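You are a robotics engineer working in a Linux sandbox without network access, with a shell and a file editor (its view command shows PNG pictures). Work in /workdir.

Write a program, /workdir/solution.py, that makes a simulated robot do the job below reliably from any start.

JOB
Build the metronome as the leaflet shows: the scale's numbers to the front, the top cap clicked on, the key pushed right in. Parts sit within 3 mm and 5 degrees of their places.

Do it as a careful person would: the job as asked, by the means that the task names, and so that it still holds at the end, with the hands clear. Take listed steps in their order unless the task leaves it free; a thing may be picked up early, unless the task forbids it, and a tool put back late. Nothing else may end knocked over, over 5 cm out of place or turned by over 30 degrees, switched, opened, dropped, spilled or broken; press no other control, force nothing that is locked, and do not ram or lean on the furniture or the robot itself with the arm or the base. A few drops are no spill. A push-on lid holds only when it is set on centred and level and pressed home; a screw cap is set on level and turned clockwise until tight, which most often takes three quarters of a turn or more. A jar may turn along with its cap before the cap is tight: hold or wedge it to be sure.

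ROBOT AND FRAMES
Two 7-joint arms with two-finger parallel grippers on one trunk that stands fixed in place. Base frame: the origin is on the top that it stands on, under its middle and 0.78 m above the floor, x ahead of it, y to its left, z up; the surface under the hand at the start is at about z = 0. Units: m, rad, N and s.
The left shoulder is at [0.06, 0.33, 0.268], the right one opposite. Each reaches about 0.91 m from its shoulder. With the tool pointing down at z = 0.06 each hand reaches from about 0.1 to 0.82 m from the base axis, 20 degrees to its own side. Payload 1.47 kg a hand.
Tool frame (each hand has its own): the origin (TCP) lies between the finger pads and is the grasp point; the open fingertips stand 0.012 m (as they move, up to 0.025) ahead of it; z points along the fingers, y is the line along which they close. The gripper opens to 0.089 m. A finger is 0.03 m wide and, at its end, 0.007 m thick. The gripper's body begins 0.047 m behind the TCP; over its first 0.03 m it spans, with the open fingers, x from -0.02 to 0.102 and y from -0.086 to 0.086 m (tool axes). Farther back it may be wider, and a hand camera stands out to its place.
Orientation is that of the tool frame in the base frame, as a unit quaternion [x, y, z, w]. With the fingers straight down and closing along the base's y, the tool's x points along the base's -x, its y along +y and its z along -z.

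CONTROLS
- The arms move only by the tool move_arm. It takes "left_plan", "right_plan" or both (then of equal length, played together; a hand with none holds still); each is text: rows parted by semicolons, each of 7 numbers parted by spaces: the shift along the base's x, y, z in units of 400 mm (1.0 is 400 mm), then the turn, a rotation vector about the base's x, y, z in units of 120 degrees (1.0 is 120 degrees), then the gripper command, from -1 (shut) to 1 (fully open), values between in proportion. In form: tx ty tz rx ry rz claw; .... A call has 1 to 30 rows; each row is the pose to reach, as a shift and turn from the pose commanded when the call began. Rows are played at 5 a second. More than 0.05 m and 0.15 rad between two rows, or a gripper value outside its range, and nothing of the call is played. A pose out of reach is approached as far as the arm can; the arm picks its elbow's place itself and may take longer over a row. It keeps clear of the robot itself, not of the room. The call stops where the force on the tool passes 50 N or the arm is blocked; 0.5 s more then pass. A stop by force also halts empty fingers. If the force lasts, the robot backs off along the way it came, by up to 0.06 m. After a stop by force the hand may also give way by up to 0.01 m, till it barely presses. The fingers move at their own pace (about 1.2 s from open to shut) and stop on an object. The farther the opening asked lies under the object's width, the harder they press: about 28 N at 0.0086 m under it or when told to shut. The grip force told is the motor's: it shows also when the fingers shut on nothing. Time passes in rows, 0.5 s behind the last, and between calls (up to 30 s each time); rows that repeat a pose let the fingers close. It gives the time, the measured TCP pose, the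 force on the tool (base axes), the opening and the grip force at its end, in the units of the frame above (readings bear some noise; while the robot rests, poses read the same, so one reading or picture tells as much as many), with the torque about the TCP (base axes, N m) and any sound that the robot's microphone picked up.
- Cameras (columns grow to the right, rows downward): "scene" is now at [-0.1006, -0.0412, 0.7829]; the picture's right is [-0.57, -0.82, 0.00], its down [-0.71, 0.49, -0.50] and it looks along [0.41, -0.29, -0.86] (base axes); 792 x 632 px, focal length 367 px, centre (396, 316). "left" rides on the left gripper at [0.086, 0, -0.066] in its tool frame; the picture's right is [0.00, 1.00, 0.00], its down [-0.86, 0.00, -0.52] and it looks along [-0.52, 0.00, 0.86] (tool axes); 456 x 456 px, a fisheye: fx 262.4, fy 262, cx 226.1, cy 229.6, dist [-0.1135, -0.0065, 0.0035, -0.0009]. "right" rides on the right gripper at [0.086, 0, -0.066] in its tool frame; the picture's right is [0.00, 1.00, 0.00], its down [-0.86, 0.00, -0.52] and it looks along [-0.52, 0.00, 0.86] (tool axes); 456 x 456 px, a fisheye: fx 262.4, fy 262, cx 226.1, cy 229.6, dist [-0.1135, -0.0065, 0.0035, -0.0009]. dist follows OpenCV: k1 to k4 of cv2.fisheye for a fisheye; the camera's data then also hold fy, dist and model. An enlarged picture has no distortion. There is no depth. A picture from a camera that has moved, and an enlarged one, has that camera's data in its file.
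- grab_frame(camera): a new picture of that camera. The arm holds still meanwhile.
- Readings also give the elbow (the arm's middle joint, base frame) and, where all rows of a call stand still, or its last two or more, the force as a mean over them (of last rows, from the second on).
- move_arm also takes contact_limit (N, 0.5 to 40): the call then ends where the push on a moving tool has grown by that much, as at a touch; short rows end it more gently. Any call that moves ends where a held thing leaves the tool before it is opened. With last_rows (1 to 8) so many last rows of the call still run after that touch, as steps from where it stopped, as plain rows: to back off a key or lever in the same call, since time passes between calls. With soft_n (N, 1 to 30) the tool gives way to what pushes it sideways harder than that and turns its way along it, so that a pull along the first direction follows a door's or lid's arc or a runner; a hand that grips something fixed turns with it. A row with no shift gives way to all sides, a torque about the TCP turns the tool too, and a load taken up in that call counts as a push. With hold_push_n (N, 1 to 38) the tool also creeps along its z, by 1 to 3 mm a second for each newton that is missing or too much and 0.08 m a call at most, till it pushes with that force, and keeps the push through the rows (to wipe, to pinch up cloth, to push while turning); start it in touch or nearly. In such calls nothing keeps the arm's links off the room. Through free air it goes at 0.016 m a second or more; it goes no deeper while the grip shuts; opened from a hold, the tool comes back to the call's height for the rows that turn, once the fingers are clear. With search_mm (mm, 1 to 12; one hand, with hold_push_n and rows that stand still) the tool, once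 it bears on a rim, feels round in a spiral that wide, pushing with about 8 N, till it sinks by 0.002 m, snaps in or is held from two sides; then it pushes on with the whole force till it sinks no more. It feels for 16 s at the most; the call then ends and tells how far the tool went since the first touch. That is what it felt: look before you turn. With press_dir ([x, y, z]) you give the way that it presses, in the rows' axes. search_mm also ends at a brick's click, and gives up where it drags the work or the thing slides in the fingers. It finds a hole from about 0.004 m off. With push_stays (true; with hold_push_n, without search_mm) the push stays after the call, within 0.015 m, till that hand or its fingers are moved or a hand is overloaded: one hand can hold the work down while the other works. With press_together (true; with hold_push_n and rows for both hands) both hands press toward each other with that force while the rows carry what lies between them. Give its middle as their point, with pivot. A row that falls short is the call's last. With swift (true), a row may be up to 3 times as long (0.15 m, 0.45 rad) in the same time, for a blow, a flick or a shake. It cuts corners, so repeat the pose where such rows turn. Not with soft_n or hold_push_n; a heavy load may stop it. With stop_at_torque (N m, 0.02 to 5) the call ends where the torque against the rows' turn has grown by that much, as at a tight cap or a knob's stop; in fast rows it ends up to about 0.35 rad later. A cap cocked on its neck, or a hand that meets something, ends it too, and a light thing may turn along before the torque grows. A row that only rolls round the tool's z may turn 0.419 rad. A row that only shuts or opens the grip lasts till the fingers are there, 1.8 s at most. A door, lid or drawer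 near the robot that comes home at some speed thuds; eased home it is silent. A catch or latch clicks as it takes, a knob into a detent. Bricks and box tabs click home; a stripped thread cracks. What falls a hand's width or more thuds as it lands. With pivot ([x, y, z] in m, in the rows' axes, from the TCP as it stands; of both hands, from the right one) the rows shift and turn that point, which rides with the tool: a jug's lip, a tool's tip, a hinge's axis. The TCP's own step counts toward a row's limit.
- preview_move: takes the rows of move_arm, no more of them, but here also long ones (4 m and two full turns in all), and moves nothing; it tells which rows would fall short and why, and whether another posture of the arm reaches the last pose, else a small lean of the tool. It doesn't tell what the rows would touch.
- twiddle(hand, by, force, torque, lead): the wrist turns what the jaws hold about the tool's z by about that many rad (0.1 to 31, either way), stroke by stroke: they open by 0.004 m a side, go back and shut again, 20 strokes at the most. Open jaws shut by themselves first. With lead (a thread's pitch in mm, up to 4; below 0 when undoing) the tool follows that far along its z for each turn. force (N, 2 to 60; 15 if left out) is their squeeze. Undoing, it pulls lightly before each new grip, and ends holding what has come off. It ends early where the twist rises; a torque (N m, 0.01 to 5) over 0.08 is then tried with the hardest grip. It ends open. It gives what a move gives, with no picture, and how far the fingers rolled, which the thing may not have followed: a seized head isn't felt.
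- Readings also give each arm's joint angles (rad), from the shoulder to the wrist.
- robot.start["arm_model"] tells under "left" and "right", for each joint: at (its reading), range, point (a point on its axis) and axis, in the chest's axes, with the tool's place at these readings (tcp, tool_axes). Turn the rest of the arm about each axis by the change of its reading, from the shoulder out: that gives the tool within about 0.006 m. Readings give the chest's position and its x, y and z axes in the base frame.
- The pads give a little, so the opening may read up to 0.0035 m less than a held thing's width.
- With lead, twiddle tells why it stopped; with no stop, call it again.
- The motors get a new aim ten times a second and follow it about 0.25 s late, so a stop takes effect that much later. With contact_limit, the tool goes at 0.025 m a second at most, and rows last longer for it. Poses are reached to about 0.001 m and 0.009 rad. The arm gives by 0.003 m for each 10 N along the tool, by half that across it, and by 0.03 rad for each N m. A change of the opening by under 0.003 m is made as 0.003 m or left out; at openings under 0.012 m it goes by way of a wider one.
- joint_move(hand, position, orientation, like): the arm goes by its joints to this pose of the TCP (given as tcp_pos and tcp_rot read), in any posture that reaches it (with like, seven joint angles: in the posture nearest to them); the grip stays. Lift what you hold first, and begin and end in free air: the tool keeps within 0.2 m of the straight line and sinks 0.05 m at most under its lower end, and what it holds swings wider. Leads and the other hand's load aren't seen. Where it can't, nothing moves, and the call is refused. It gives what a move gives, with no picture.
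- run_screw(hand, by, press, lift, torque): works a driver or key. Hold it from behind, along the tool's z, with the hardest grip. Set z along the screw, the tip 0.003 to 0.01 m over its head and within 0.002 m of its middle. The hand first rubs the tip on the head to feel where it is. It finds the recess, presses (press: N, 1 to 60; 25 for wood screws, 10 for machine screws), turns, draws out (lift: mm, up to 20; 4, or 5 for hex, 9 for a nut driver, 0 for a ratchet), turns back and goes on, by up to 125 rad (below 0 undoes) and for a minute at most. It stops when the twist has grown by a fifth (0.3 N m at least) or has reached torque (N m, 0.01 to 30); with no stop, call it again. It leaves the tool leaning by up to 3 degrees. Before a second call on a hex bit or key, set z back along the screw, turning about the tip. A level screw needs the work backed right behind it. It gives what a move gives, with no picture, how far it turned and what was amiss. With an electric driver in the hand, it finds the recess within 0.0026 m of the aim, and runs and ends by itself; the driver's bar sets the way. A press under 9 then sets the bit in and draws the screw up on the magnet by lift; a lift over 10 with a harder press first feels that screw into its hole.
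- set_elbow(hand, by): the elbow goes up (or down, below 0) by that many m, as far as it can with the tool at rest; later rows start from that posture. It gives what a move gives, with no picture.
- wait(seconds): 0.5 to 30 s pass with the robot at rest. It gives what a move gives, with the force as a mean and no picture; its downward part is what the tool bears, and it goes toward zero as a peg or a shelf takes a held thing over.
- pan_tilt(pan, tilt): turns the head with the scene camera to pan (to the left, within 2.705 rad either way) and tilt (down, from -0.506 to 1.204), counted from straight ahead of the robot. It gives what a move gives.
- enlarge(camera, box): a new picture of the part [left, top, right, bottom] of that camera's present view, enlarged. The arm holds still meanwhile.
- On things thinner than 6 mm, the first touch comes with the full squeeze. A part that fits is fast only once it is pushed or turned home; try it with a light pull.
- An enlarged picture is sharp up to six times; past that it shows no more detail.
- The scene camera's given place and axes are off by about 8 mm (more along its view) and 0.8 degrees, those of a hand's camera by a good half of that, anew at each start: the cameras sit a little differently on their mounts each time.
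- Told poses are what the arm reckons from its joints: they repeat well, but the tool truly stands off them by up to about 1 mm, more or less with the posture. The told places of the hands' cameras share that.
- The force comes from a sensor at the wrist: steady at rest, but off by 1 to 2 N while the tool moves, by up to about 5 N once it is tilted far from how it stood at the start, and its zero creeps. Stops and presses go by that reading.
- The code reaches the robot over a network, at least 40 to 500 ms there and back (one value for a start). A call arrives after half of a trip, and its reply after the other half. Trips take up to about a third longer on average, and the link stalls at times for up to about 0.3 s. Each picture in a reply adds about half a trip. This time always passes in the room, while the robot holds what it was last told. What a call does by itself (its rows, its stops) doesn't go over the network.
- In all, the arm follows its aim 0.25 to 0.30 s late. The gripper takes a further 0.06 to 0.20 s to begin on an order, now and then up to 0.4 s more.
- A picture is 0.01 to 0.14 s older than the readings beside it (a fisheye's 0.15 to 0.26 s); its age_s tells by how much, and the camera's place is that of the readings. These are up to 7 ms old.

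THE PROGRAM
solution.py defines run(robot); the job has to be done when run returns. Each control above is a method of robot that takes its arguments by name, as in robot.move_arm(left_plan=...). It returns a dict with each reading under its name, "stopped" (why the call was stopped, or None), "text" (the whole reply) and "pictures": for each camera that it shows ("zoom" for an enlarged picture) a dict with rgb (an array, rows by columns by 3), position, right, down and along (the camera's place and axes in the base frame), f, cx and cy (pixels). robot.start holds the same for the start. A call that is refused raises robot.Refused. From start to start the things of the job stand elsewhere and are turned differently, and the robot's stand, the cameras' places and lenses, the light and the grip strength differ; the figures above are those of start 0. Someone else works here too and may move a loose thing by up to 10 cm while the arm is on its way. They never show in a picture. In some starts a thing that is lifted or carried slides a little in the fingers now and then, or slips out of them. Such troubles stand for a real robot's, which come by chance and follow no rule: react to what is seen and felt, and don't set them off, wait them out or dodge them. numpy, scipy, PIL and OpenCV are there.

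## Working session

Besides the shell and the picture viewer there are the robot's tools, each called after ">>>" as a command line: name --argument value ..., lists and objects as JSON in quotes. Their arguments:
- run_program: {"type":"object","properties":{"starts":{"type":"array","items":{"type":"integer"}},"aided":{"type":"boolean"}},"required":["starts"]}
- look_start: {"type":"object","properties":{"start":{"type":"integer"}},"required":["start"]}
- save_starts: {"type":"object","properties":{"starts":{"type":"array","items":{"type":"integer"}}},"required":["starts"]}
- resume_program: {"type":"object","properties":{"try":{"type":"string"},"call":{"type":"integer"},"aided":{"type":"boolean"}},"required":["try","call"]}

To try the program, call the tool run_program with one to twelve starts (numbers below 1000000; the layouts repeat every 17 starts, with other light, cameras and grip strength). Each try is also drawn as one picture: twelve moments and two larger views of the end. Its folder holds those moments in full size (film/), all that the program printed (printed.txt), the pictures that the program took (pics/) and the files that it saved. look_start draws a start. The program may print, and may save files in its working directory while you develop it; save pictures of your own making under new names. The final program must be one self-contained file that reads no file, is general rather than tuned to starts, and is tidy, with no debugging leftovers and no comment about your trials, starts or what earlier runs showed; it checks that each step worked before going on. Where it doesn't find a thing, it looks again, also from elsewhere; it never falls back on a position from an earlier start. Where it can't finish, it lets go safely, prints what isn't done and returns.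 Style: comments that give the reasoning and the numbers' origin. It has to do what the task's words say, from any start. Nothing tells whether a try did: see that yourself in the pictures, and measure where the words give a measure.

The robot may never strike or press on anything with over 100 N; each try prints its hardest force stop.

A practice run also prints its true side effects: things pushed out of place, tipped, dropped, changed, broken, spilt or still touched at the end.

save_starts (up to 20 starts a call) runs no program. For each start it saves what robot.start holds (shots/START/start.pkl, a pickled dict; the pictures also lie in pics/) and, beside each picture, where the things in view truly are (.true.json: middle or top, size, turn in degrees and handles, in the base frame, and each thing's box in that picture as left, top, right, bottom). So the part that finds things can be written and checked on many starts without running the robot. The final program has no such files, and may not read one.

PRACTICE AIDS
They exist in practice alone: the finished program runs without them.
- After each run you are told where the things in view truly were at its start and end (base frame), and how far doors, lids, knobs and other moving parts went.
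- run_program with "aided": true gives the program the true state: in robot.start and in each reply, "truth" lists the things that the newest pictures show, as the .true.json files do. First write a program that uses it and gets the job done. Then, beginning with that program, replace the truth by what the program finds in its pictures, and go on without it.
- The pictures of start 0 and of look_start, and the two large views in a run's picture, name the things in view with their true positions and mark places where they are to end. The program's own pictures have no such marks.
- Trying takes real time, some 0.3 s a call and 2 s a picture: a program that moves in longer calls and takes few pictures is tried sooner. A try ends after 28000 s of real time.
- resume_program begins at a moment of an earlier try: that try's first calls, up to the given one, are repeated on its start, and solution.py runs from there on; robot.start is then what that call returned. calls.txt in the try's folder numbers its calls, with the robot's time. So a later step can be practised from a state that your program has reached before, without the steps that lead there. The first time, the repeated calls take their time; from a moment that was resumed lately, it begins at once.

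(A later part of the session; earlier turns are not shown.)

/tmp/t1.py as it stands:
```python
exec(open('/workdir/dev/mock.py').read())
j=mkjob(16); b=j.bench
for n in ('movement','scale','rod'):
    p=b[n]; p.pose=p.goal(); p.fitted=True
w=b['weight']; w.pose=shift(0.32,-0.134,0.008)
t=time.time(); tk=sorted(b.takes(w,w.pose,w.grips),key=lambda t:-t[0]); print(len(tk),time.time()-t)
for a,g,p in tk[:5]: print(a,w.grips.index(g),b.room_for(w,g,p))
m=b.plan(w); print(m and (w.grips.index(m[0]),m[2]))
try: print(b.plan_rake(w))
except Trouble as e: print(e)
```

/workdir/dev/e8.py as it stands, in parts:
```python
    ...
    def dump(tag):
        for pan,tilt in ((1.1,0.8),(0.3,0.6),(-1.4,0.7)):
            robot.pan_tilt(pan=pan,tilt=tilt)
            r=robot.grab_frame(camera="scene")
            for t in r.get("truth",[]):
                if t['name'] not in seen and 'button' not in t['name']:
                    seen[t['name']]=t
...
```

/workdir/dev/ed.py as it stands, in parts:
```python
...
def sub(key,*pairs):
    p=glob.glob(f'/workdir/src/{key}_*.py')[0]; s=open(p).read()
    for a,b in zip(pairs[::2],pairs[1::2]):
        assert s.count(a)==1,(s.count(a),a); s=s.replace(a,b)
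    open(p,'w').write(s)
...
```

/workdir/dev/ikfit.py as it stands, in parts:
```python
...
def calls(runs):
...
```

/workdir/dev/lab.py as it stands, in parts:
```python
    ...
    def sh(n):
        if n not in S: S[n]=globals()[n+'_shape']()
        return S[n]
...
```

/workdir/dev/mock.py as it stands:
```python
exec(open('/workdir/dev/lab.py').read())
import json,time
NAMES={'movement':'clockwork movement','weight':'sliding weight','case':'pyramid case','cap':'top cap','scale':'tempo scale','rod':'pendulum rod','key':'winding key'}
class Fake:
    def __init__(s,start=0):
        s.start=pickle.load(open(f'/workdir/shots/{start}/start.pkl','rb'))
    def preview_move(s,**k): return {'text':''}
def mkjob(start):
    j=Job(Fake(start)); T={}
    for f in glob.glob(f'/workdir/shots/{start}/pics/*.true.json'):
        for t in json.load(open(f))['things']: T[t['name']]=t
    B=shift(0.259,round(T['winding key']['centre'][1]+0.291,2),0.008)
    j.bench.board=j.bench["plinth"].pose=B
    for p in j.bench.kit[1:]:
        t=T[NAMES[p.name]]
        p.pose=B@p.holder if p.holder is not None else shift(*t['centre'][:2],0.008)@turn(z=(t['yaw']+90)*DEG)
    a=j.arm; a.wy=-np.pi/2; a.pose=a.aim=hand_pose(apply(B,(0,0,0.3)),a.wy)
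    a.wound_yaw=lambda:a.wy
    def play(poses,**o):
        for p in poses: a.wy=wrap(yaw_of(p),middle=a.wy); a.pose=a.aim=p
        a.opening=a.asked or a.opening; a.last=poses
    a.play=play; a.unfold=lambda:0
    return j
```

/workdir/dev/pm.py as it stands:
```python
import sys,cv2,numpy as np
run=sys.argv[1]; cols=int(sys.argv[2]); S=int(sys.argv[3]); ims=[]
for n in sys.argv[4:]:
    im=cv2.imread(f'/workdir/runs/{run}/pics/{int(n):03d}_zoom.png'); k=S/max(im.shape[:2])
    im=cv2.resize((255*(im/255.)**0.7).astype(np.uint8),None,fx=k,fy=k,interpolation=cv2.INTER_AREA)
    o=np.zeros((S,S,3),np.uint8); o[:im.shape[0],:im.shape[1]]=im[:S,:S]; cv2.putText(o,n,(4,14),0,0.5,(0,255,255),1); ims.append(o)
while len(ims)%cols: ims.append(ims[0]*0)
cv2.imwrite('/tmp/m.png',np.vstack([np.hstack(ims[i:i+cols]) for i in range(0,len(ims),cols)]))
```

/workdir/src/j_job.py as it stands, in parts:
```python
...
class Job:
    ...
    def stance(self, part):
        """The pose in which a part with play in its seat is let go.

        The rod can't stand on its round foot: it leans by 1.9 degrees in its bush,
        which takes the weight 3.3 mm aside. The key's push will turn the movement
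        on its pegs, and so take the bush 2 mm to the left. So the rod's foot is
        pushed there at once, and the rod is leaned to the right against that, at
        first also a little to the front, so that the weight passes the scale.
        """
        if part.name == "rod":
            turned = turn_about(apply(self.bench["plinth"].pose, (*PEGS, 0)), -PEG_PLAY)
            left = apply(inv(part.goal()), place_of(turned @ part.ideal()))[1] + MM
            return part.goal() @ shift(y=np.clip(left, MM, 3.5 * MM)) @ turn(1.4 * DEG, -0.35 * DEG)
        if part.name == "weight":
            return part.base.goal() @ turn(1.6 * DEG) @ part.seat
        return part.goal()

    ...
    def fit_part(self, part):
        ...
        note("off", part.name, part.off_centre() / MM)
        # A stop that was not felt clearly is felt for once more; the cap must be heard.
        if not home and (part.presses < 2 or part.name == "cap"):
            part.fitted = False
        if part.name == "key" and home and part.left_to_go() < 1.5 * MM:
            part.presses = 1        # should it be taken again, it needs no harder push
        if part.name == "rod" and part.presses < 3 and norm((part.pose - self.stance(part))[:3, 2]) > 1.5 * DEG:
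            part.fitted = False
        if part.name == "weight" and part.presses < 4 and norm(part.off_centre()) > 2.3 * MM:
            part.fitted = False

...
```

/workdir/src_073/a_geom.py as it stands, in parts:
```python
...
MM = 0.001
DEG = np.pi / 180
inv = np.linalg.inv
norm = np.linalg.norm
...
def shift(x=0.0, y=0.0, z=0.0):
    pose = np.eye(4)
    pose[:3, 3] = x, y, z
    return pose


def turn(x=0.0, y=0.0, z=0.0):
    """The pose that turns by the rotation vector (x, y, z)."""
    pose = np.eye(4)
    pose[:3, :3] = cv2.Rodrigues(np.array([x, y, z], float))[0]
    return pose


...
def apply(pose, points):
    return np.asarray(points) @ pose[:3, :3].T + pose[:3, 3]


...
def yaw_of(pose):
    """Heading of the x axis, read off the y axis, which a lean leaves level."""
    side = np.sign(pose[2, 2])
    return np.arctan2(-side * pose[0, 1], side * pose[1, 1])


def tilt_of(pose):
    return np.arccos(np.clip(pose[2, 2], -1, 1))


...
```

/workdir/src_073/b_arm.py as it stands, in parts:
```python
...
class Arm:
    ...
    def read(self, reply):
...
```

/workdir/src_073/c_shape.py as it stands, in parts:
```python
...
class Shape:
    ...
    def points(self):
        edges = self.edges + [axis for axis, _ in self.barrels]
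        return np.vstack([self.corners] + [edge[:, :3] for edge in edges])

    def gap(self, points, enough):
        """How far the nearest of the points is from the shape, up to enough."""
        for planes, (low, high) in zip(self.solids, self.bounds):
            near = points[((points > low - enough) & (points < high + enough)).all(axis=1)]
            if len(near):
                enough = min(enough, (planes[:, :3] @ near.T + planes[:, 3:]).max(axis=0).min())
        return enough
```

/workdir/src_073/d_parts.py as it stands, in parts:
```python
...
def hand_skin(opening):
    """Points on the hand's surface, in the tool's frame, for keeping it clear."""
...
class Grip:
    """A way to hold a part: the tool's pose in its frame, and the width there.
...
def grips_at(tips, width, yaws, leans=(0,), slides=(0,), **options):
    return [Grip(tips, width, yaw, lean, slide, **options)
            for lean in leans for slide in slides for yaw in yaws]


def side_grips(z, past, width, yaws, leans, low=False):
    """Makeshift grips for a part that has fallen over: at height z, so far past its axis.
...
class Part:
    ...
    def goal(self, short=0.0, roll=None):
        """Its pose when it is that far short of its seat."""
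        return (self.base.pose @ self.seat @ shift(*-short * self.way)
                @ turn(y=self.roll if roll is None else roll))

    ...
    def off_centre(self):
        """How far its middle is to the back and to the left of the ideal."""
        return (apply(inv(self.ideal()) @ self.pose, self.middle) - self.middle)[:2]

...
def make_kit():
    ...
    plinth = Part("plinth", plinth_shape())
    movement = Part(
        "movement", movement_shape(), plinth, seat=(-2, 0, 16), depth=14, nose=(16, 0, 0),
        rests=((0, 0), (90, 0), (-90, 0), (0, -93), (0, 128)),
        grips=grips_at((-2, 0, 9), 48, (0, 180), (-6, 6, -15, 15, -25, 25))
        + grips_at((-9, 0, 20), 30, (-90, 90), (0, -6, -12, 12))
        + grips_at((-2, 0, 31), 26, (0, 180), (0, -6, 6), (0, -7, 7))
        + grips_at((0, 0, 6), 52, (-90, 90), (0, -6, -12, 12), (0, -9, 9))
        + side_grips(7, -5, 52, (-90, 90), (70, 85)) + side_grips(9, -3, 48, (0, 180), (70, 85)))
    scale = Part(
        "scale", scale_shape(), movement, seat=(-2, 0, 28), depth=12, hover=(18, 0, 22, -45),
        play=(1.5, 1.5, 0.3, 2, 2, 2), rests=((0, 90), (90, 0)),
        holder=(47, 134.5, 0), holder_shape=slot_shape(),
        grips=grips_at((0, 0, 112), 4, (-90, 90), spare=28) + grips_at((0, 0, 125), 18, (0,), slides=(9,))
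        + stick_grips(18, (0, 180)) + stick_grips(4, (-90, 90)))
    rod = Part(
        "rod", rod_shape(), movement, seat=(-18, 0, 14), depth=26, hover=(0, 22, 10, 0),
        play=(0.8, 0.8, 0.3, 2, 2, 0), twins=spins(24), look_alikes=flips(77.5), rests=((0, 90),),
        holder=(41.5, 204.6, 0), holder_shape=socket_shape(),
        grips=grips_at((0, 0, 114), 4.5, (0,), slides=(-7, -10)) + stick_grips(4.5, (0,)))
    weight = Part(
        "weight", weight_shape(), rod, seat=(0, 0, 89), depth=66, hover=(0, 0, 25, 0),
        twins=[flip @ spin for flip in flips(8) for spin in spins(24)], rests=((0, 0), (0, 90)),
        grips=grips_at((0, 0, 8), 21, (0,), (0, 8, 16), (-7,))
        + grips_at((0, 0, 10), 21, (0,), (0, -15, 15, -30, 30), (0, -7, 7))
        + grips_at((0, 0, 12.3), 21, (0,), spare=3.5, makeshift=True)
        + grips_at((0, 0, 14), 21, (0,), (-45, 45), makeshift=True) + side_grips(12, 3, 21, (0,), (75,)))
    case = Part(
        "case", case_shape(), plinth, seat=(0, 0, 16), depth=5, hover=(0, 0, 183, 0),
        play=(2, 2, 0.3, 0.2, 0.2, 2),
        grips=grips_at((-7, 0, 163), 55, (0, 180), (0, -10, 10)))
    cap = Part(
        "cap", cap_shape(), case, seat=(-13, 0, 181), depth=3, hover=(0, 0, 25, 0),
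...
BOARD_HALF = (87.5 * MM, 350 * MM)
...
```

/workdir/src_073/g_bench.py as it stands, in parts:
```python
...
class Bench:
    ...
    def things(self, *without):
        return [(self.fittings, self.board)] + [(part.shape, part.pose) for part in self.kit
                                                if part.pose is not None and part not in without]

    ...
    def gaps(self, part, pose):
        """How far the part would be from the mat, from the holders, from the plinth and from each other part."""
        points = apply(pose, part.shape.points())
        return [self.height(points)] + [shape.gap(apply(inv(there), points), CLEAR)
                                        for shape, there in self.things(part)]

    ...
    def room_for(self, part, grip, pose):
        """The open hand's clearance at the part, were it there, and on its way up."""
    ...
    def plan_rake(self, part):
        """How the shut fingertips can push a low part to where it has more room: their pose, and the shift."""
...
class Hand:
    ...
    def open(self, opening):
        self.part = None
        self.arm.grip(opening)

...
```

```bash
cd /workdir && nproc && cat > dev/reach.py <<'EOF'
# usage: reach.py part rest yaw : map of the best room (mm) for taking a part on the mat
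import os
os.environ['OMP_NUM_THREADS']=os.environ['OPENBLAS_NUM_THREADS']='1'
exec(open('/workdir/dev/mock.py').read())
from multiprocessing import Pool
note=lambda *a:None
name=sys.argv[1]; rest=int(sys.argv[2]); yaws=[float(a) for a in sys.argv[3].split(',')]
j=mkjob(int(os.environ.get('ST',0))); b=j.bench
for p in b.kit[1:]:
    if p.name==name: break
    p.pose=p.goal(); p.fitted=True
w=b[name]
y0,y1=[int(a) for a in sys.argv[4:6]]
XS=np.arange(110,-111,-12); YS=np.arange(y1,y0-1,-12)
def one(a):
    x,y,yaw=a
    pose=b.board@shift(x*MM,y*MM,-0.008*(abs(x)>88 or abs(y)>350))@turn(z=yaw*DEG)@w.rests[rest]
    if min(b.gaps(w,pose))<-0.5*MM: return '#'
    best=0
    for g in w.grips:
        for tw in w.twins:
            best=max(best,b.room_for(w,g,pose@tw))
            if best>3.5*MM: return '.'
    w.pose=pose
    try: b.plan_rake(w); return 'r'
    except Trouble: pass
    return 'm' if best>2*MM else 'X'
with Pool(os.cpu_count()) as P:
  for yaw in yaws:
    R=P.map(one,[(x,y,yaw) for x in XS for y in YS],4)
    print(name,rest,yaw,'y from',y1,'to',y0,{c:R.count(c) for c in '.rmX'})
    for i,x in enumerate(XS): print('%4d'%x,''.join(R[i*len(YS):(i+1)*len(YS)]))
EOF
time python dev/reach.py weight 0 0 -120 400
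```

```text
2
Still running in the background as job /tmp/bash_jobs.1000/c8a153c02be8 (pid 9733).
```

```bash
cat /tmp/bash_jobs.1000/c8a153c02be8/stdout /tmp/bash_jobs.1000/c8a153c02be8/stderr
```

```text
2
weight 0 0.0 y from 400 to -120 {'.': 409, 'r': 1, 'm': 13, 'X': 184}
 110 .............XXXXXXXXXXXXXXXXXXXXXXXXXXXXXXX
  98 ....########################################
  86 ....#.........mmXXXXXXXXXXXXXXXXXXXXXXXXXXXX
  74 ....#..........X.mXXXXXXXX.XXXXXXXXXXXXXX.mX
  62 ....#.........mX..mmX####X.XXXXXXXXXXXXXX.mX
  50 ....#.........X###XX#####X.mX##########XX.XX
  38 ....#..........####.#####...X##########X...m
  26 ....#...........##....r.....X##########X....
  14 ....#.......................X##########XXm.X
   2 ....#.......................X##########XXmm#
 -10 ....#.......................X##########XXXX#
 -22 ....#.......................X##########XXX##
 -34 ....#.......................X##########XXX##
 -46 ....#.......................X##########XX###
 -58 ....#........................##########XXX##
 -70 ....#........................XXXXXXXXXXXXXXX
 -82 ....#........................XXXXXXXXXXXXXXX
 -94 ....########################################
-106 ..............................XXXXXXXXXXXXXX

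real	11m57.094s
user	23m13.085s
sys	0m0.446s
```

```bash
cd /workdir && ls runs/074_start3025/pics | grep png | sed -n 45,75p | tr '\n' ' '; python dev/pm.py 074_start3025 4 300 135 136 144 147 150 153 156 157
```

```text
176_zoom.png 179_zoom.png 180_zoom.png 183_zoom.png 186_zoom.png 189_zoom.png 190_zoom.png 196_zoom.png 197_zoom.png 199_zoom.png 202_zoom.png 205_zoom.png 207_zoom.png 209_zoom.png 211_zoom.png 214_zoom.png 218_zoom.png 219_zoom.png 221_zoom.png 225_zoom.png 228_zoom.png 230_zoom.png 232_zoom.png 235_zoom.png 242_zoom.png 243_zoom.png 245_zoom.png 249_zoom.png 252_zoom.png 254_zoom.png 256_zoom.png [ WARN:0@0.016] global loadsave.cpp:275 findDecoder imread_('/workdir/runs/074_start3025/pics/135_zoom.png'): can't open/read file: check file path/integrity
Traceback (most recent call last):
  File "/workdir/dev/pm.py", line 4, in <module>
    im=cv2.imread(f'/workdir/runs/{run}/pics/{int(n):03d}_zoom.png'); k=S/max(im.shape[:2])
                                                                              ^^^^^^^^
AttributeError: 'NoneType' object has no attribute 'shape'
```

View /tmp/m.png

```text
The path /tmp/m.png does not exist. Please provide a valid path.
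```

```bash
cd /workdir && python - <<'EOF'
import glob,os
P=sorted(int(os.path.basename(p)[:3]) for p in glob.glob('runs/074_start3025/pics/*_zoom.png'))
C=[int(l.split()[0]) for l in open('runs/074_start3025/calls.txt') if 'enlarge' in l]
d=dict(zip(C,P)); print(len(P),len(C))
os.system('python dev/pm.py 074_start3025 4 300 '+' '.join(str(d[c]) for c in (135,136,144,147,150,153,156,157)))
EOF
```

```text
81 81
```

View /tmp/m.png

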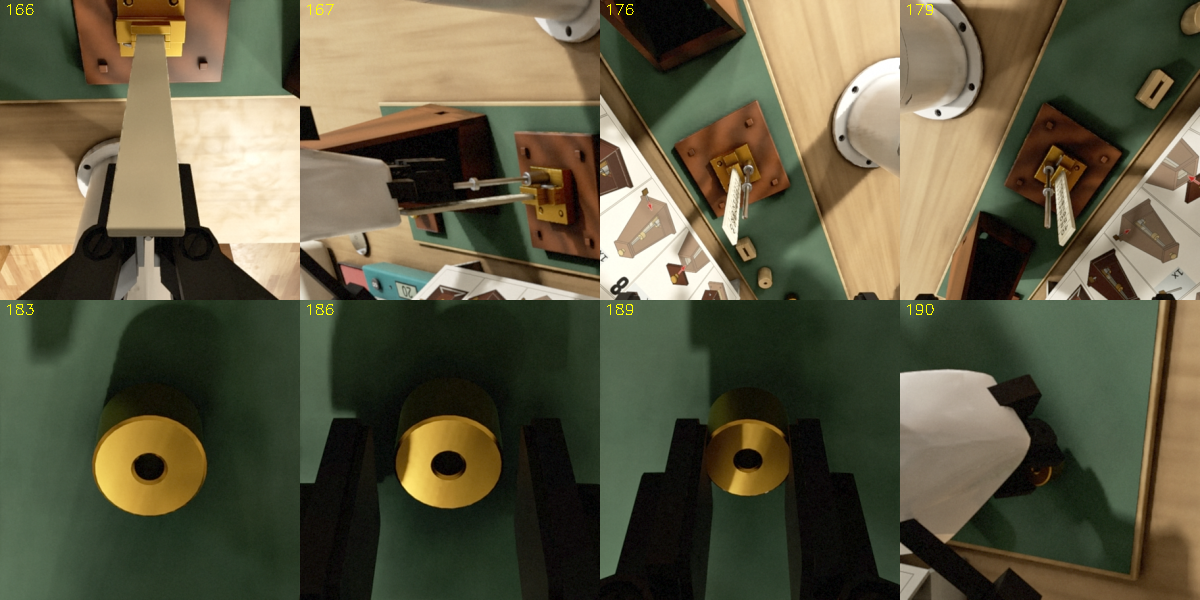

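```bash
cd /workdir && cat > dev/pc.py <<'EOF'
# usage: pc.py run cols size calls... : montage of the pictures of those calls
import glob,os,sys
r=sys.argv[1]
P=sorted(int(os.path.basename(p)[:3]) for p in glob.glob(f'/workdir/runs/{r}/pics/*_zoom.png'))
C=[int(l.split()[0]) for l in open(f'/workdir/runs/{r}/calls.txt') if 'enlarge' in l]
d=dict(zip(C,P))
os.system(f'python /workdir/dev/pm.py {r} {sys.argv[2]} {sys.argv[3]} '+' '.join(str(d[int(c)]) for c in sys.argv[4:]))
EOF
python dev/pc.py 074_start3025 4 300 162 165 168 170 176 178 185 191
```

```text
(no output)
```

View /tmp/m.png

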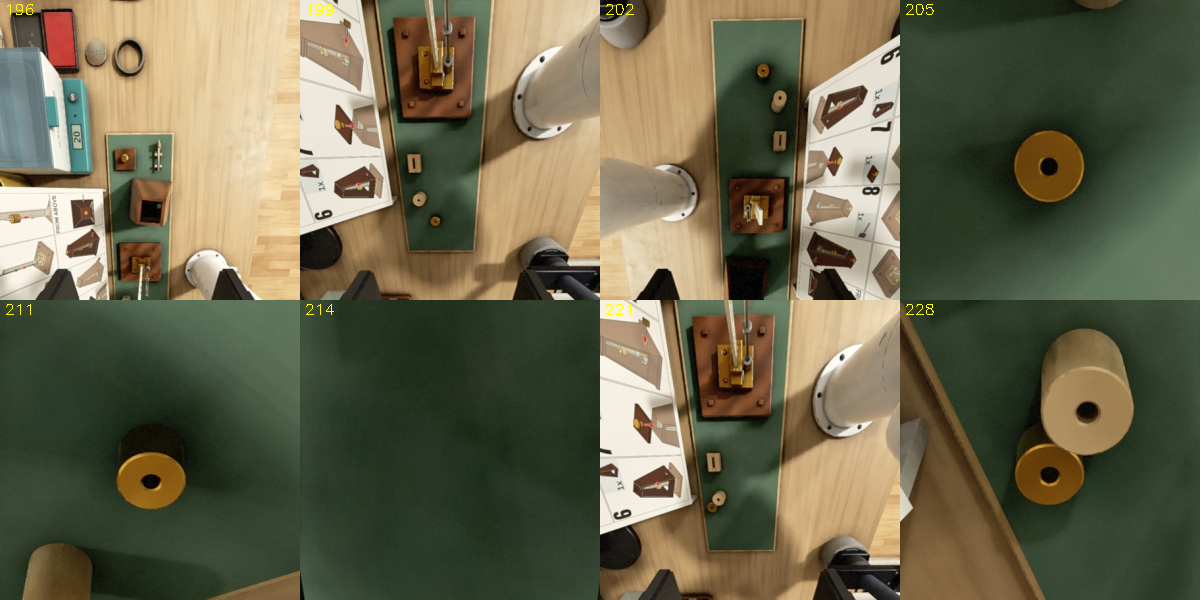

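```bash
cd /workdir && cat > dev/moved.py <<'EOF'
# usage: moved.py part count : poses after a move of up to 10 cm at which no grip has room
import os
os.environ['OMP_NUM_THREADS']=os.environ['OPENBLAS_NUM_THREADS']='1'
exec(open('/workdir/dev/mock.py').read())
from multiprocessing import Pool
note=lambda *a:None
JOBS={}
def job(s,name):
    if (s,name) not in JOBS:
        j=mkjob(s)
        for p in j.bench.kit[1:]:
            if p.name==name: break
            p.pose=p.goal(); p.fitted=True
        j.first=j.bench[name].pose; JOBS[s,name]=j
    return JOBS[s,name]
def dense(shape):
    P=[shape.points()]
    for lo,hi in shape.bounds:
        g=np.stack(np.meshgrid(*[np.linspace(a,b,max(int((b-a)/0.004),2)) for a,b in zip(lo,hi)]),-1).reshape(-1,3); P.append(g)
    P=np.vstack(P); ins=np.zeros(len(P),bool)
    for pl in shape.solids: ins|=(pl[:,:3]@P.T+pl[:,3:]).max(0)<1e-4
    return P[ins]
DENSE={}
def sample(name,seed):
    r=np.random.default_rng(seed); s=seed%17; j=job(s,name); b=j.bench; w=b[name]
    if name not in DENSE: DENSE[name]=dense(w.shape)
    while 1:
        a=r.uniform(0,2*np.pi); d=r.uniform(0.03,0.1); c=apply(j.first,w.middle)
        pose=shift(c[0]+d*np.cos(a),c[1]+d*np.sin(a),0.008)@turn(z=yaw_of(j.first)+r.uniform(-0.8,0.8))@w.rests[0]
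        P=apply(pose,DENSE[name])
        if (abs(apply(inv(b.board),P)[:,:2])<np.add(BOARD_HALF,0.015*(name=='case'))).all() and min(sh.gap(apply(inv(t),P),0.01) for sh,t in b.things(w))>5*MM: return s,pose
def room(b,w,pose,grips,enough):
    best=0
    for g in grips:
        for tw in (w.twins[:24] if tilt_of(pose)<0.1 else w.twins):
            best=max(best,b.room_for(w,g,pose@tw))
            if best>enough: return best
    return best
def one(a):
    name,seed=a; s,pose=sample(name,seed); b=job(s,name).bench; w=b[name]
    return room(b,w,pose,w.grips,3*MM)
if __name__=='__main__' and sys.argv[0].endswith('moved.py'):
  with Pool(2) as P:
    for name in sys.argv[1].split(','):
        n=int(sys.argv[2]); R=P.map(one,[(name,i) for i in range(n)],8)
        bad=[i for i in range(n) if R[i]<=3*MM]; print(name,len(bad),'of',n,flush=True)
        print('  ',' '.join('(%d,%d,%d)'%(*apply(inv(job(i%17,name).bench.board)@sample(name,i)[1],job(i%17,name).bench[name].middle)[:2]/MM,yaw_of(sample(name,i)[1]@inv(job(i%17,name).bench[name].rests[0]))/DEG) for i in bad[:30]),flush=True)
        pickle.dump(bad,open(f'/tmp/bad_{name}.pkl','wb'))
EOF
time python dev/moved.py movement,case,cap,key,weight 340
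```

```text
movement 10 of 340
   (1,172,48) (0,163,34) (10,174,37) (35,258,86) (44,273,-149) (-4,103,-143) (2,116,-87) (6,171,34) (36,255,-90) (42,254,-92)
case 0 of 340
   
cap 0 of 340
   
key 1 of 340
   (-24,-268,32)
weight 14 of 340
   (76,162,43) (74,74,-21) (59,175,32) (60,228,45) (71,185,-158) (52,170,82) (66,172,-20) (69,98,22) (51,178,-135) (70,177,47) (71,190,26) (68,179,-9) (72,174,19) (65,187,170)
real	0m59.937s
user	1m53.783s
sys	0m0.724s
```

```bash
cd /workdir && cat > dev/cover.py <<'EOF'
exec(open('/workdir/dev/moved.py').read())
name=sys.argv[1]
if name=='weight':
    C=[((0,0,z),21,(0,),l,s) for l in (0,-7,7,-15,15,-22,22,-30,30) for s in (0,-7,7,-11,11) for z in ([8] if abs(l)<10 else [10])]
else:
    C=[(t,wd,y,l,s) for t,wd,y in (((-2,0,31),26,(0,180)),((-2,0,20),48,(0,180)),((-9,0,31),30,(-90,90)),((-9,0,20),30,(-90,90))) for l in (0,-7,7,-15,15,-25,25) for s in (0,-9,9)]
def cov(i):
    s,pose=sample(name,i); b=job(s,name).bench; w=b[name]
    if room(b,w,pose,w.grips,3*MM)>3*MM: return None
    return [room(b,w,pose,grips_at(t,wd,y,(l,),(sl,),makeshift=True),3*MM)>3*MM for t,wd,y,l,sl in C]
with Pool(2) as P: R=P.map(cov,range(int(sys.argv[2])),8)
I=[i for i,r in enumerate(R) if r]; M=np.array([R[i] for i in I]); print(len(M),'bad;',M.any(1).sum(),'coverable')
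for i,m in zip(I,M):
    if not m.any(): b=job(i%17,name).bench; print('(%d,%d)'%tuple(apply(inv(b.board)@sample(name,i)[1],b[name].middle)[:2]/MM),end=' ')
print()
while M.any():
    k=M.sum(0).argmax(); print(C[k],M[:,k].sum()); M=M[~M[:,k]]
EOF
time python dev/cover.py movement 1000; time python dev/cover.py weight 1000
```

```text
40 bad; 34 coverable
(44,273) (45,249) (53,252) (5,175) (41,262) (53,273) 
((-9, 0, 31), 30, (-90, 90), -25, 9) 26
((-2, 0, 31), 26, (0, 180), -25, 9) 5
((-2, 0, 31), 26, (0, 180), 7, -9) 1
((-9, 0, 31), 30, (-90, 90), -7, 9) 1
((-9, 0, 31), 30, (-90, 90), 7, 0) 1
25 bad; 0 coverable
(76,162) (74,74) (59,175) (60,228) (71,185) (52,170) (66,172) (69,98) (51,178) (70,177) (71,190) (68,179) (72,174) (65,187) (49,81) (74,160) (67,190) (68,170) (73,104) (74,143) (62,93) (58,227) (55,173) (72,196) (76,140) 
real	0m36.696s
user	1m8.495s
sys	0m0.201s

real	1m32.642s
user	2m58.841s
sys	0m0.271s
```

```bash
cd /workdir && cat > dev/cover2.py <<'EOF'
exec(open('/workdir/dev/moved.py').read())
name='weight'
C=[((0,0,z),21,(0,),l,s,sp) for sp,z in ((8,10),(4,11)) for l in (0,-7,7,-15,15,-22,22,-30,30) for s in (0,-7,7,-11,11)]
def cov(i):
    s,pose=sample(name,i); b=job(s,name).bench; w=b[name]
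    if room(b,w,pose,w.grips,3*MM)>3*MM: return None
    return [room(b,w,pose,grips_at(t,wd,y,(l,),(sl,),spare=sp),3*MM)>2.5*MM for t,wd,y,l,sl,sp in C]
with Pool(2) as P: R=P.map(cov,range(int(sys.argv[1])),8)
I=[i for i,r in enumerate(R) if r]; M=np.array([R[i] for i in I]); print(len(M),'bad;',M.any(1).sum(),'coverable')
for i,m in zip(I,M):
    if not m.any(): b=job(i%17,name).bench; print('(%d,%d)'%tuple(apply(inv(b.board)@sample(name,i)[1],b[name].middle)[:2]/MM),end=' ')
print()
while M.any():
    k=M.sum(0).argmax(); print(C[k],M[:,k].sum()); M=M[~M[:,k]]
EOF
time python dev/cover2.py 1500
```

```text
38 bad; 9 coverable
(76,162) (74,74) (71,185) (52,170) (66,172) (69,98) (51,178) (70,177) (68,179) (72,174) (65,187) (74,160) (67,190) (68,170) (73,104) (74,143) (62,93) (55,173) (76,140) (47,177) (74,185) (47,173) (61,177) (70,217) (50,173) (65,228) (73,163) (74,152) (55,169) 
((0, 0, 11), 21, (0,), -30, -11, 4) 5
((0, 0, 10), 21, (0,), -7, 7, 8) 2
((0, 0, 11), 21, (0,), -7, 7, 4) 1
((0, 0, 11), 21, (0,), -15, -7, 4) 1
real	3m44.262s
user	7m12.676s
sys	0m0.359s
```

```bash
cd /workdir && cat > dev/x_truth.py <<'EOF'
import numpy as np
N={'clockwork movement':(-2,0,44),'tempo scale':(-4,0,127),'pendulum rod':(-20,0,115.5),'sliding weight':(-20,0,135),'pyramid case':(0,0,116),'top cap':(-13,0,219),'winding key':(-4,-43,46.5)}
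def run(robot):
    T={}
    for c in ('scene','right','left'):
        for t in robot.grab_frame(camera=c).get('truth',[]): T[t['name']]=t
    P=T['metronome plinth']; a=-np.radians(P['yaw']+90); R=np.array([[np.cos(a),-np.sin(a),0],[np.sin(a),np.cos(a),0],[0,0,1]])
    print(P['centre'],P['yaw'])
    print(' '.join('%s(%.1f,%.1f,%.1f)'%(n.split()[1][:3],*(R@(np.array(T[n]['centre'])-[*P['centre'][:2],0])*1000-s)) for n,s in N.items() if n in T))
EOF
cp dev/x_truth.py solution.py; tail -1 runs/074_start3033/calls.txt; tail -1 runs/074_start3027/calls.txt
```

```text
458 905.2 s move_arm
333 612.9 s move_arm
```

>>> resume_program --try "074_start3033" --call 458 --aided true

```text
start 3033: the program ran to its end; ended at 906 s after 3 calls; force stops 0; side effects: none; picture: runs/075_start3033/film.png
truly, at the start (base frame, m): clockwork movement middle [0.22, -0.185, 0.028], turned -82.0 degrees; tempo scale middle [0.309, -0.175, 0.083], turned -90.0 degrees; pendulum rod middle [0.302, -0.103, 0.086], turned -90.0 degrees; sliding weight middle [0.312, -0.214, 0.016], turned -173.0 degrees; pyramid case middle [0.216, -0.479, 0.1], turned 80.0 degrees; winding key middle [0.211, -0.601, 0.022], turned -90.0 degrees; top cap middle [0.296, -0.595, 0.022], turned -90.0 degrees; mug middle [0.588, -0.119, 0.588], turned -95.0 degrees; rechargeable battery middle [0.562, 0.127, 0.547], turned -75.0 degrees; desk calculator seven button middle [0.546, -0.265, 0.561], slid to -0.0 (shut 0.0, open 0.003); desk calculator eight button middle [0.572, -0.26, 0.561], slid to -0.0 (shut 0.0, open 0.003); desk calculator four button middle [0.551, -0.29, 0.561], slid to -0.0 (shut 0.0, open 0.003); desk calculator nine button middle [0.597, -0.255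, 0.561], slid to -0.0 (shut 0.0, open 0.003); desk calculator middle [0.588, -0.275, 0.549], turned 11.0 degrees; desk calculator five button middle [0.577, -0.285, 0.561], slid to -0.0 (shut 0.0, open 0.003); desk calculator one button middle [0.556, -0.316, 0.561], slid to -0.0 (shut 0.0, open 0.003)
truly, at the end (base frame, m): clockwork movement middle [0.258, -0.309, 0.044], turned -92.0 degrees; pendulum rod middle [0.238, -0.31, 0.115], turned -106.0 degrees; sliding weight middle [0.237, -0.311, 0.135], turned 66.0 degrees; pyramid case middle [0.259, -0.308, 0.116], turned -90.0 degrees; winding key middle [0.255, -0.353, 0.047], turned -91.0 degrees; top cap middle [0.247, -0.308, 0.219], turned -90.0 degrees; ultrasonic cleaner lid middle [0.497, -0.66, 0.124], turned to -0.0 degrees (shut 0.0, open 100.0); rechargeable battery middle [0.562, 0.127, 0.547], turned -75.0 degrees; ultrasonic cleaner start button middle [0.407, -0.72, 0.048], slid to -0.0 (shut 0.0, open 0.003); ultrasonic cleaner middle [0.478, -0.66, 0.06], turned -90.0 degrees; leaflet middle [0.45, -0.31, 0.154], turned -90.0 degrees; metronome plinth middle [0.26, -0.31, 0.023], turned -90.0 degrees; battery tester middle [0.587, 0.049, 0.563], turned 2.0 degrees; project board middle [0.259, -0.31, 0.019], turned -90.0 degrees; silver bangle middle [0.28, -0.82, 0.006], turned 0.0 degrees; cell phone middle [0.589, 0.025, 0.545], turned -80.0 degrees
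truly, parts that move: desk calculator seven button slides from 0 (shut) to 3 (open) mm: -0 at the start, -0 to -0 on the way, -0 at the end; desk calculator eight button slides from 0 (shut) to 3 (open) mm: -0 at the start, -0 to -0 on the way, -0 at the end; desk calculator four button slides from 0 (shut) to 3 (open) mm: -0 at the start, -0 to -0 on the way, -0 at the end; desk calculator nine button slides from 0 (shut) to 3 (open) mm: -0 at the start, -0 to -0 on the way, -0 at the end; desk calculator five button slides from 0 (shut) to 3 (open) mm: -0 at the start, -0 to -0 on the way, -0 at the end; desk calculator one button slides from 0 (shut) to 3 (open) mm: -0 at the start, -0 to -0 on the way, -0 at the end; ultrasonic cleaner start button slides from 0 (shut) to 3 (open) mm: -0 at the start, -0 to -0 on the way, -0 at the end; ultrasonic cleaner lid turns from 0 (shut) to 100 (open) degrees: -0 at the start, -0 to -0 on the way, -0 at the end
[0.26, -0.31, 0.023] -90.0
mov(-0.0,1.0,0.0) sca(-0.0,2.0,0.0) rod(-2.0,0.0,-0.5) wei(-3.0,-1.0,0.0) cas(-1.0,2.0,0.0) cap(-0.0,2.0,0.0) key(-1.0,0.0,0.5)
```

```bash
cd /workdir && cp dev/final_e.py solution.py && cat > /tmp/w.py <<'EOF'
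import sys,pickle,glob,re,numpy as np
for r in sorted(glob.glob('/workdir/runs/0[4-7]*/notes.txt')):
    N=open(r).read()
    if ' window ' not in N: continue
    ev=[(int(m[1]),m[2],m[3]) for m in re.finditer(r'(?m)^(\d+) (off weight|window|steer|off case|off cap) (.*)',N)]
    L=pickle.load(open(r.replace('notes.txt','log.pkl'),'rb'))
    def tr(c):
        T={t['name']:t for x in L[:c+1] for t in x[2].get('truth',[])}
        if 'sliding weight' not in T: return ''
        d=(np.array(T['sliding weight']['centre'])-T['metronome plinth']['centre'])*1000
        return '(%.0f,%.0f)'%(d[0]+20,d[1])
    o=[]
    for c,k,v in ev:
        if k=='steer': o.append('S'); continue
        if k in('off case','off cap'): o.append(k[4:]+tr(c)); continue
        x=re.findall(r'-?\d+\.\d*',v); o.append('%s[%.1f,%.1f]%s'%(k[0],float(x[0]),float(x[1]),tr(c)))
    print(r.split('/')[-2].replace('_start',':'),' '.join(o))
EOF
python /tmp/w.py | tail -70
```

```text
046:147 o[0.9,-1.7](1,-2) case(1,-2) cap(-0,-2) w[-0.3,-1.8](-0,-2)
046:232 o[-0.3,-2.8](-0,-3) o[-0.6,-2.5](-0,-2) o[-0.8,-3.0](-0,-3) o[-0.8,-2.8](-0,-3) case(-0,-3) cap(-0,-3) w[0.1,-2.7](-0,-2)
046:261 o[-0.9,-1.1](-1,-1) case(-1,-1) cap(-1,-2) w[-0.2,-1.5](-0,-1)
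046:266 o[-1.0,-2.7](-1,-3) o[-0.9,-2.7](-1,-3) o[-0.9,-2.0](-1,-2) case(-1,-2) cap(-1,-2) w[-0.9,-1.5](-1,-2)
046:326 o[0.1,-1.4](-0,-1) case(-1,-1) cap(-1,-1) w[-0.6,-1.7](-1,-2)
046:37 o[-0.2,-2.9](-1,-2) o[0.1,-3.4](-1,-3) o[0.0,-3.2](-1,-3) o[-1.3,-3.4](-2,-3) case(-2,-3) cap(-1,-3) w[0.1,-2.9](-0,-1)
046:419 o[-1.2,-0.9](-1,-1) case(-1,-1) cap(-1,-1) w[-0.1,-1.1](-1,-1)
046:572 o[0.2,-2.5](-0,-3) o[-1.4,-1.4](-2,-1) case(-2,-1) cap(-2,-1) w[-3.0,-1.2](-2,-1)
048:1001 o[-0.7,-1.9](-1,-2) case(-1,-2) cap(-1,-2) w[4.3,-1.7](-1,-2)
048:1004 o[0.5,-1.9](-0,-2) case(-0,-2) cap(-0,-2) w[0.3,-2.1](1,-2)
048:1012 o[-1.7,-1.3](-2,-1) case(-1,-1) cap(-3,-1) w[-2.1,-0.8](-3,-1)
048:1013 o[0.4,-3.0](-0,-3) o[0.7,-2.2](-0,-2) o[0.7,-2.6](-0,-2) o[0.8,-3.0](-0,-2) case(-0,-2) cap(-0,-2) w[0.8,-2.6](-0,-2)
048:1014 o[-1.3,-1.5](-2,-1) case(-2,-1) cap(-1,-2) w[-1.4,-1.2](-0,-1)
048:1015 o[-0.8,-2.2](-0,-3) o[-1.3,-0.9](-1,-1) case(-1,-1) cap(-1,-1) w[-0.8,-1.6](-1,-1)
048:1016 o[0.0,-2.7](-0,-3) o[-0.7,-1.9](-1,-2) case(-1,-2) cap(-1,-2) w[-0.1,-1.5](-1,-1)
049:1010 o[0.7,-2.3](-0,-3) o[-0.3,-1.8](-0,-2) case(-0,-3) cap(-0,-3) w[0.8,-1.4](-0,-1)
050:1001 o[-0.0,-1.9](-0,-2) case(-0,-2) cap(-1,-2) w[-0.3,-2.2](-0,-1)
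050:1004 o[-0.1,-1.8](-0,-2) case(-0,-2) cap(-0,-2) w[-0.7,-2.9](-1,-2)
050:1010 o[2.6,-0.9](2,-2) o[-0.5,-0.8](-1,-1) case(-0,-2) cap(-0,-2) w[1.2,-0.8](-0,-1)
050:1023 o[-1.1,-2.1](-1,-2) o[-0.8,-1.0](-1,-1) case(-1,-1) cap(-1,-1) w[-1.2,-1.3](-0,-1)
050:1031 o[-1.0,-1.9](-2,-2) case(-2,-2) cap(-2,-2) w[-0.1,-1.7](-1,-2)
050:1048 o[0.0,-1.0](-0,-1) case(-1,-1) cap(-1,-1) w[-2.1,-1.7](-1,-1)
052:2010 o[-0.7,-1.4](-1,-2) case(-1,-2) cap(-1,-2) w[-1.1,-2.0](-1,-2)
052:2013 o[-0.4,-1.7](-1,-2) case(-1,-2) cap(-0,-2) w[0.8,-1.6](-0,-2)
067:3007 w[-4.2,0.4](-3,1)
068:1001 o[-0.2,-2.0](-1,-2) case(-1,-2) cap(-0,-2) w[-0.3,-2.1](-0,-1)
068:1023 o[0.2,-2.5](-1,-3) o[-1.7,-2.3](-2,-2) o[-0.3,-2.5](-1,-3) o[-0.1,-1.7](-1,-2) case(-1,-2) cap(-1,-2) w[-0.2,-1.9](-0,-1)
068:1031 o[-1.3,-2.3](-2,-3) o[-1.2,-1.6](-2,-2) case(-2,-2) cap(-2,-2) w[0.0,-1.9](1,-1)
068:1048 o[-0.1,-0.9](-1,-1) case(-0,-1) cap(-0,-1) w[-1.2,-2.1](-0,-1)
068:3007 o[1.2,-2.0](1,-1) o[0.0,-3.4](-0,-3) o[-0.7,-1.9](-0,-1) case(-0,-2) cap(-0,-2) w[-0.1,-1.6](1,-1)
073:1001 o[0.9,-1.2](-0,-1) case(-0,-1) cap(-0,-1) w[0.1,-1.4](-0,-1)
073:1023 o[-0.6,-1.7](-0,-2) case(-1,-2) cap(-1,-2) w[-0.2,-1.6](-1,-1)
073:1031 o[-0.5,-1.5](-1,-2) case(-1,-2) cap(-1,-2) w[0.1,-1.4](-1,-1)
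073:3013 o[0.4,-1.7](1,-2) case(1,-2) cap(-0,-2) w[-1.3,-1.8](-0,-1)
073:3016 o[-0.7,-1.5](-0,-2) case(-0,-2) cap(-0,-2) w[-0.3,-1.0](-0,-1)
073:3017 o[-1.2,-1.7](-0,-2) case(-1,-2) cap(-1,-2) w[-0.7,-2.5](-0,-2)
```

```bash
cd /workdir && cat dev/build.sh dev/slip.sh dev/x_slip.py dev/ed.py; cat dev/logger.py | cut -c1-200
```

```text
cd /workdir; cat src/[a-z]_*.py $1 dev/logger.py > solution.py; python -c "import solution"
# usage: slip.sh "scale rod" howmany
cd /workdir; (cat dev/x_drop.py; echo "WHICH='$1'.split(); HOWMANY=$2"; cat dev/x_slip.py) > /tmp/x.py; sh dev/build.sh /tmp/x.py
_rng=np.random.default_rng(); _close=Hand.close_on
_todo=list(_rng.choice(WHICH,HOWMANY,replace=False))
def _cl(s,part,grip):
    _close(s,part,grip); DROP['left']=None
    if part.name in _todo:
        _todo.remove(part.name); DROP['left']=_rng.uniform(0.035,{'scale':0.15,'key':0.17,'rod':0.22,'movement':0.15}.get(part.name,0.3))
Hand.close_on=_cl
import glob
def sub(key,*pairs):
    p=glob.glob(f'/workdir/src/{key}_*.py')[0]; s=open(p).read()
    for a,b in zip(pairs[::2],pairs[1::2]):
        assert s.count(a)==1,(s.count(a),a); s=s.replace(a,b)
    open(p,'w').write(s)
def between(key,a,b,new):
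    p=glob.glob(f'/workdir/src/{key}_*.py')[0]; s=open(p).read()
    i=s.index(a); j=s.index(b,i+1) if b else len(s)
    open(p,'w').write(s[:i]+new+s[j:])

# ---- development harness (not part of the final program)
import pickle as _pk, traceback as _tb, cv2 as _cv
class _Log:
    def __init__(s,r):
        s._r=r; s.Refused=r.Refused; s.start=r.start; s.log=[]; s._add('start',{},r.start)
    def _add(s,n,k,o):
        o=dict(o); o['pictures']={c:{**p,'rgb':_cv.imencode('.png',p['rgb'])[1]} for c,p in o.get('pictures',{}).items()}
        s.log.append((n,k,o))
    def __getattr__(s,n):
        f=getattr(s._r,n)
        def g(**k):
            try: o=f(**k)
            except s._r.Refused as e:
                s.log.append((n,k,{'refused':str(e)})); raise
            s._add(n,k,o); return o
        return g
_run=run
def run(robot):
    global _LOG
    _LOG=r=_Log(robot)
    try: _run(r)
    except Exception: _tb.print_exc(file=__import__('sys').stdout)
    finally: _pk.dump(r.log,open('log.pkl','wb'))

def heard(arm):
    import re
    return re.findall(r'heard[^\n;]*',arm.reply['text'])
def _fmt(x):
    if isinstance(x,np.ndarray):
        if x.shape==(4,4): x=np.r_[place_of(x)/MM,turn_of(x)/DEG]
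        return '['+' '.join('%.1f'%v for v in x.ravel())+']'
    return '%.2f'%x if isinstance(x,(float,np.floating)) else str(x)
def note(*a):
    open('notes.txt','a').write('%d '%(len(_LOG.log)-1)+' '.join(map(_fmt,a))+'\n')
_fit_pose=fit_pose; _FITS=[]; _look=Camera.look
def _lk(s,*a,**k):
    v=_look(s,*a,**k); v.call=len(_LOG.log)-1; v.opening=[(a.opening,a.pose) for a in s.arms]; return v
Camera.look=_lk
def fit_pose(views,shape,pose,spreads,screens=(),about=None,tries=0):
    r=_fit_pose(views,shape,pose,spreads,screens,about,tries)
    nm=lambda s:getattr(s,'name',None)
    _FITS.append(dict(views=[(v.call,v.tool,v.mount,v.opening) for v in views],shape=nm(shape),pose=pose,spreads=spreads,screens=[(nm(s),p) for s,p in screens],about=about,tries=tries,out=r))
    _pk.dump(_FITS,open('fits.pkl','wb'))
    return r
for _n in [n for n in list(globals()) if n.endswith('_shape')]:
    def _w(f,n):
        def g(*a):
            s=f(*a); s.name=n[:-6]; return s
        return g
    globals()[_n]=_w(globals()[_n],_n)
```

```bash
cd /workdir && cp -r src src_074 && python - <<'EOF'
exec(open('dev/ed.py').read())
sub('d','''        + side_grips(7, -5, 52, (-90, 90), (70, 85))''','''        + grips_at((-9, 0, 31), 30, (-90, 90), (-25,), (9,), makeshift=True)
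        + grips_at((-2, 0, 31), 26, (0, 180), (-25,), (9,), makeshift=True)
        + side_grips(7, -5, 52, (-90, 90), (70, 85))''',
'(0, -15, 15, -30, 30), (0, -7, 7))','(0, -7, -15, 15, -30, 30), (0, -7, 7))')
sub('j','''        first also a little to the front, so that the weight passes the scale.
''','''        first also a little to the front, so that the weight passes the scale. To
        lead it back from there, the weight goes on by its 0.5 mm of play on the rod.
''','turn(1.6 * DEG) @ part.seat','turn(1.6 * DEG, 0.3 * DEG) @ part.seat',
'''        if part.name == "weight" and part.presses < 4 and norm(part.off_centre()) > 2.3 * MM:
''','''        # The key takes a little off a lean to the right, but nothing off one to the front or back.
        if part.name == "weight" and part.presses < 4 and norm(part.off_centre() * (1.4, 1)) > 2.4 * MM:
''')
EOF
python /tmp/t1.py; sh dev/build.sh
```

```text
3 2.490407705307007
1.0079613847056381 2 0.002122432567297508
-0.4702736880871385 13 0.0021846138677974053
-2.2462239552721783 11 0.002184613867797419
(11, None)
the hand can't get at the weight
```

>>> resume_program --try "074_start3025" --call 243 --aided true

```text
start 3025: the program ran to its end; ended at 604 s after 0 calls; force stops 0; side effects: none; picture: runs/076_start3025/film.png
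truly, at the start (base frame, m): clockwork movement middle [0.259, -0.253, 0.028], turned -87.0 degrees; tempo scale middle [0.309, -0.225, 0.083], turned -90.0 degrees; pendulum rod middle [0.302, -0.153, 0.086], turned -90.0 degrees; sliding weight middle [0.278, -0.072, 0.016], turned 61.0 degrees; pyramid case middle [0.232, -0.541, 0.1], turned 174.0 degrees; winding key middle [0.211, -0.651, 0.022], turned -90.0 degrees; top cap middle [0.296, -0.645, 0.022], turned -90.0 degrees; mug middle [0.588, -0.169, 0.588], turned -95.0 degrees; desk calculator seven button middle [0.555, -0.319, 0.561], slid to -0.0 (shut 0.0, open 0.003); desk calculator eight button middle [0.581, -0.318, 0.561], slid to -0.0 (shut 0.0, open 0.003); desk calculator four button middle [0.555, -0.345, 0.561], slid to -0.0 (shut 0.0, open 0.003); bench lamp middle [0.501, -0.04, 0.228], turned -90.0 degrees; desk calculator nine button middle [0.607, -0.318, 0.561], slid to -0.0 (shut 0.0, open 0.003); desk calculator middle [0.594, -0.336, 0.549], turned 1.0 degrees; desk calculator five button middle [0.581, -0.344, 0.561], slid to -0.0 (shut 0.0, open 0.003); desk calculator one button middle [0.556, -0.371, 0.561], slid to -0.0 (shut 0.0, open 0.003)
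truly, at the end (base frame, m): clockwork movement middle [0.257, -0.359, 0.044], turned -91.0 degrees; tempo scale middle [0.256, -0.359, 0.127], turned -91.0 degrees; pendulum rod middle [0.24, -0.361, 0.116], turned -106.0 degrees; sliding weight middle [0.32, -0.134, 0.016], turned 21.0 degrees; pyramid case middle [0.232, -0.541, 0.1], turned 174.0 degrees; winding key middle [0.211, -0.651, 0.022], turned -90.0 degrees; top cap middle [0.296, -0.645, 0.022], turned -90.0 degrees; leaflet middle [0.45, -0.36, 0.154], turned -90.0 degrees; metronome plinth middle [0.26, -0.36, 0.023], turned -90.0 degrees; project board middle [0.259, -0.36, 0.019], turned -90.0 degrees; bench lamp middle [0.501, -0.04, 0.228], turned -90.0 degrees; bench lamp switch middle [0.573, -0.087, 0.022], slid to -0.0 (shut 0.0, open 0.002); charging pad cord middle [0.626, -0.226, 0.029]; charging pad plug middle [0.688, -0.23, 0.15], turned -90.0 degrees; coin middle [0.413, 0.164, 0.005], turned -141.0 degrees; coin middle [0.388, 0.173, 0.005], turned -71.0 degrees
truly, parts that move: desk calculator seven button slides from 0 (shut) to 3 (open) mm: -0 at the start, -0 to -0 on the way, -0 at the end; desk calculator eight button slides from 0 (shut) to 3 (open) mm: -0 at the start, -0 to -0 on the way, -0 at the end; desk calculator four button slides from 0 (shut) to 3 (open) mm: -0 at the start, -0 to -0 on the way, -0 at the end; desk calculator nine button slides from 0 (shut) to 3 (open) mm: -0 at the start, -0 to -0 on the way, -0 at the end; desk calculator five button slides from 0 (shut) to 3 (open) mm: -0 at the start, -0 to -0 on the way, -0 at the end; desk calculator one button slides from 0 (shut) to 3 (open) mm: -0 at the start, -0 to -0 on the way, -0 at the end;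 ultrasonic cleaner lid turns from 0 (shut) to 100 (open) degrees: -0 at the start, -0 to -0 on the way, -0 at the end; ultrasonic cleaner start button slides from 0 (shut) to 3 (open) mm: -0 at the start, -0 to -0 on the way, -0 at the end
Traceback (most recent call last):
  File "solution.py", line 2253, in run
    try: _run(r)
         ~~~~^^^
  File "solution.py", line 2226, in run
    job = Job(robot)
  File "solution.py", line 1797, in __init__
    self.eyes = Eyes(robot, self.bench, self.hand, self.helper)
                ~~~~^^^^^^^^^^^^^^^^^^^^^^^^^^^^^^^^^^^^^^^^^^^
  File "solution.py", line 1442, in __init__
    self.camera, self.side = Camera(robot, self.arm), Camera(robot, helper.arm, self.arm)
                             ~~~~~~^^^^^^^^^^^^^^^^^
  File "solution.py", line 974, in __init__
    self.lens = robot.start["pictures"][arm.side]
                ~~~~~~~~~~~~~~~~~~~~~~~^^^^^^^^^^
KeyError: 'right'
```

```bash
cd /workdir && cat > /tmp/t3.py <<'EOF'
exec(open('/workdir/dev/mock.py').read())
j=mkjob(16); b=j.bench
for n in ('movement','scale','rod'):
    p=b[n]; p.pose=p.goal(); p.fitted=True
w=b['weight']; w.pose=shift(0.319,-0.134,0.008)
for l in (-15,-10,-7,-4,0,4,7,10,15,22):
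  o=[]
  for s in (-11,-7,0,7,11):
    g=Grip((0,0,10),21,0,l,s); r=[b.room_for(w,g,w.pose@t)/MM for t in w.twins[:24]]; o.append('%5.1f@%3d'%(max(r),15*np.argmax(r)))
  print(l,*o)
g=Grip((0,0,10),21,0,-7,-7)
for k in (13,14,15,16):
    sk=apply(inv(b.board)@w.pose@w.twins[k]@g.pose,hand_skin(g.opening))
    for i,pl in enumerate(b.surroundings.solids):
        d=(pl[:,:3]@sk.T+pl[:,3:]).max(0)
        if d.min()<0.005: print(k*15,i,'%.1f'%(d.min()/MM),sk[d.argmin()]/MM,hand_skin(g.opening)[d.argmin()]/MM)
EOF
python /tmp/t3.py; python dev/pc.py 074_start3025 3 420 193 195 197
```

```text
-15   0.2@195   0.6@210  -0.5@225   1.4@225   1.4@225
-10   0.8@180   1.3@195  -0.7@210   1.0@225   1.4@225
-7   1.6@180   2.3@195   0.3@210  -0.4@225   1.4@225
-4   2.2@180   0.3@195  -0.9@210  -1.8@225   1.0@225
0  -1.2@ 45  -3.6@ 45  -2.2@195  -3.6@225  -1.2@225
4   1.0@ 45  -1.8@ 45  -0.9@ 30   0.3@ 15   0.2@105
7   1.4@ 45  -0.4@ 45   0.3@ 30   2.3@ 15  -0.6@ 15
10   1.4@ 45   1.0@ 45  -0.7@ 30   1.3@ 15  -0.3@ 15
15   1.4@ 45   1.4@ 45  -0.5@ 45   0.6@ 30   0.2@ 15
22  -1.0@105   2.0@105   2.3@ 45   1.4@ 30   0.8@ 15
195 0 2.3 [ 87.75 193.58  48.79] [-16.   -38.5  -11.28]
210 0 -3.7 [ 95.19 201.86  48.79] [-16.   -38.5  -11.28]
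225 0 -6.0 [112.04 196.72  67.65] [-16.   -57.5  -30.28]
240 0 -8.6 [114.67 205.69  66.87] [ -9.6  -57.5  -30.28]
```

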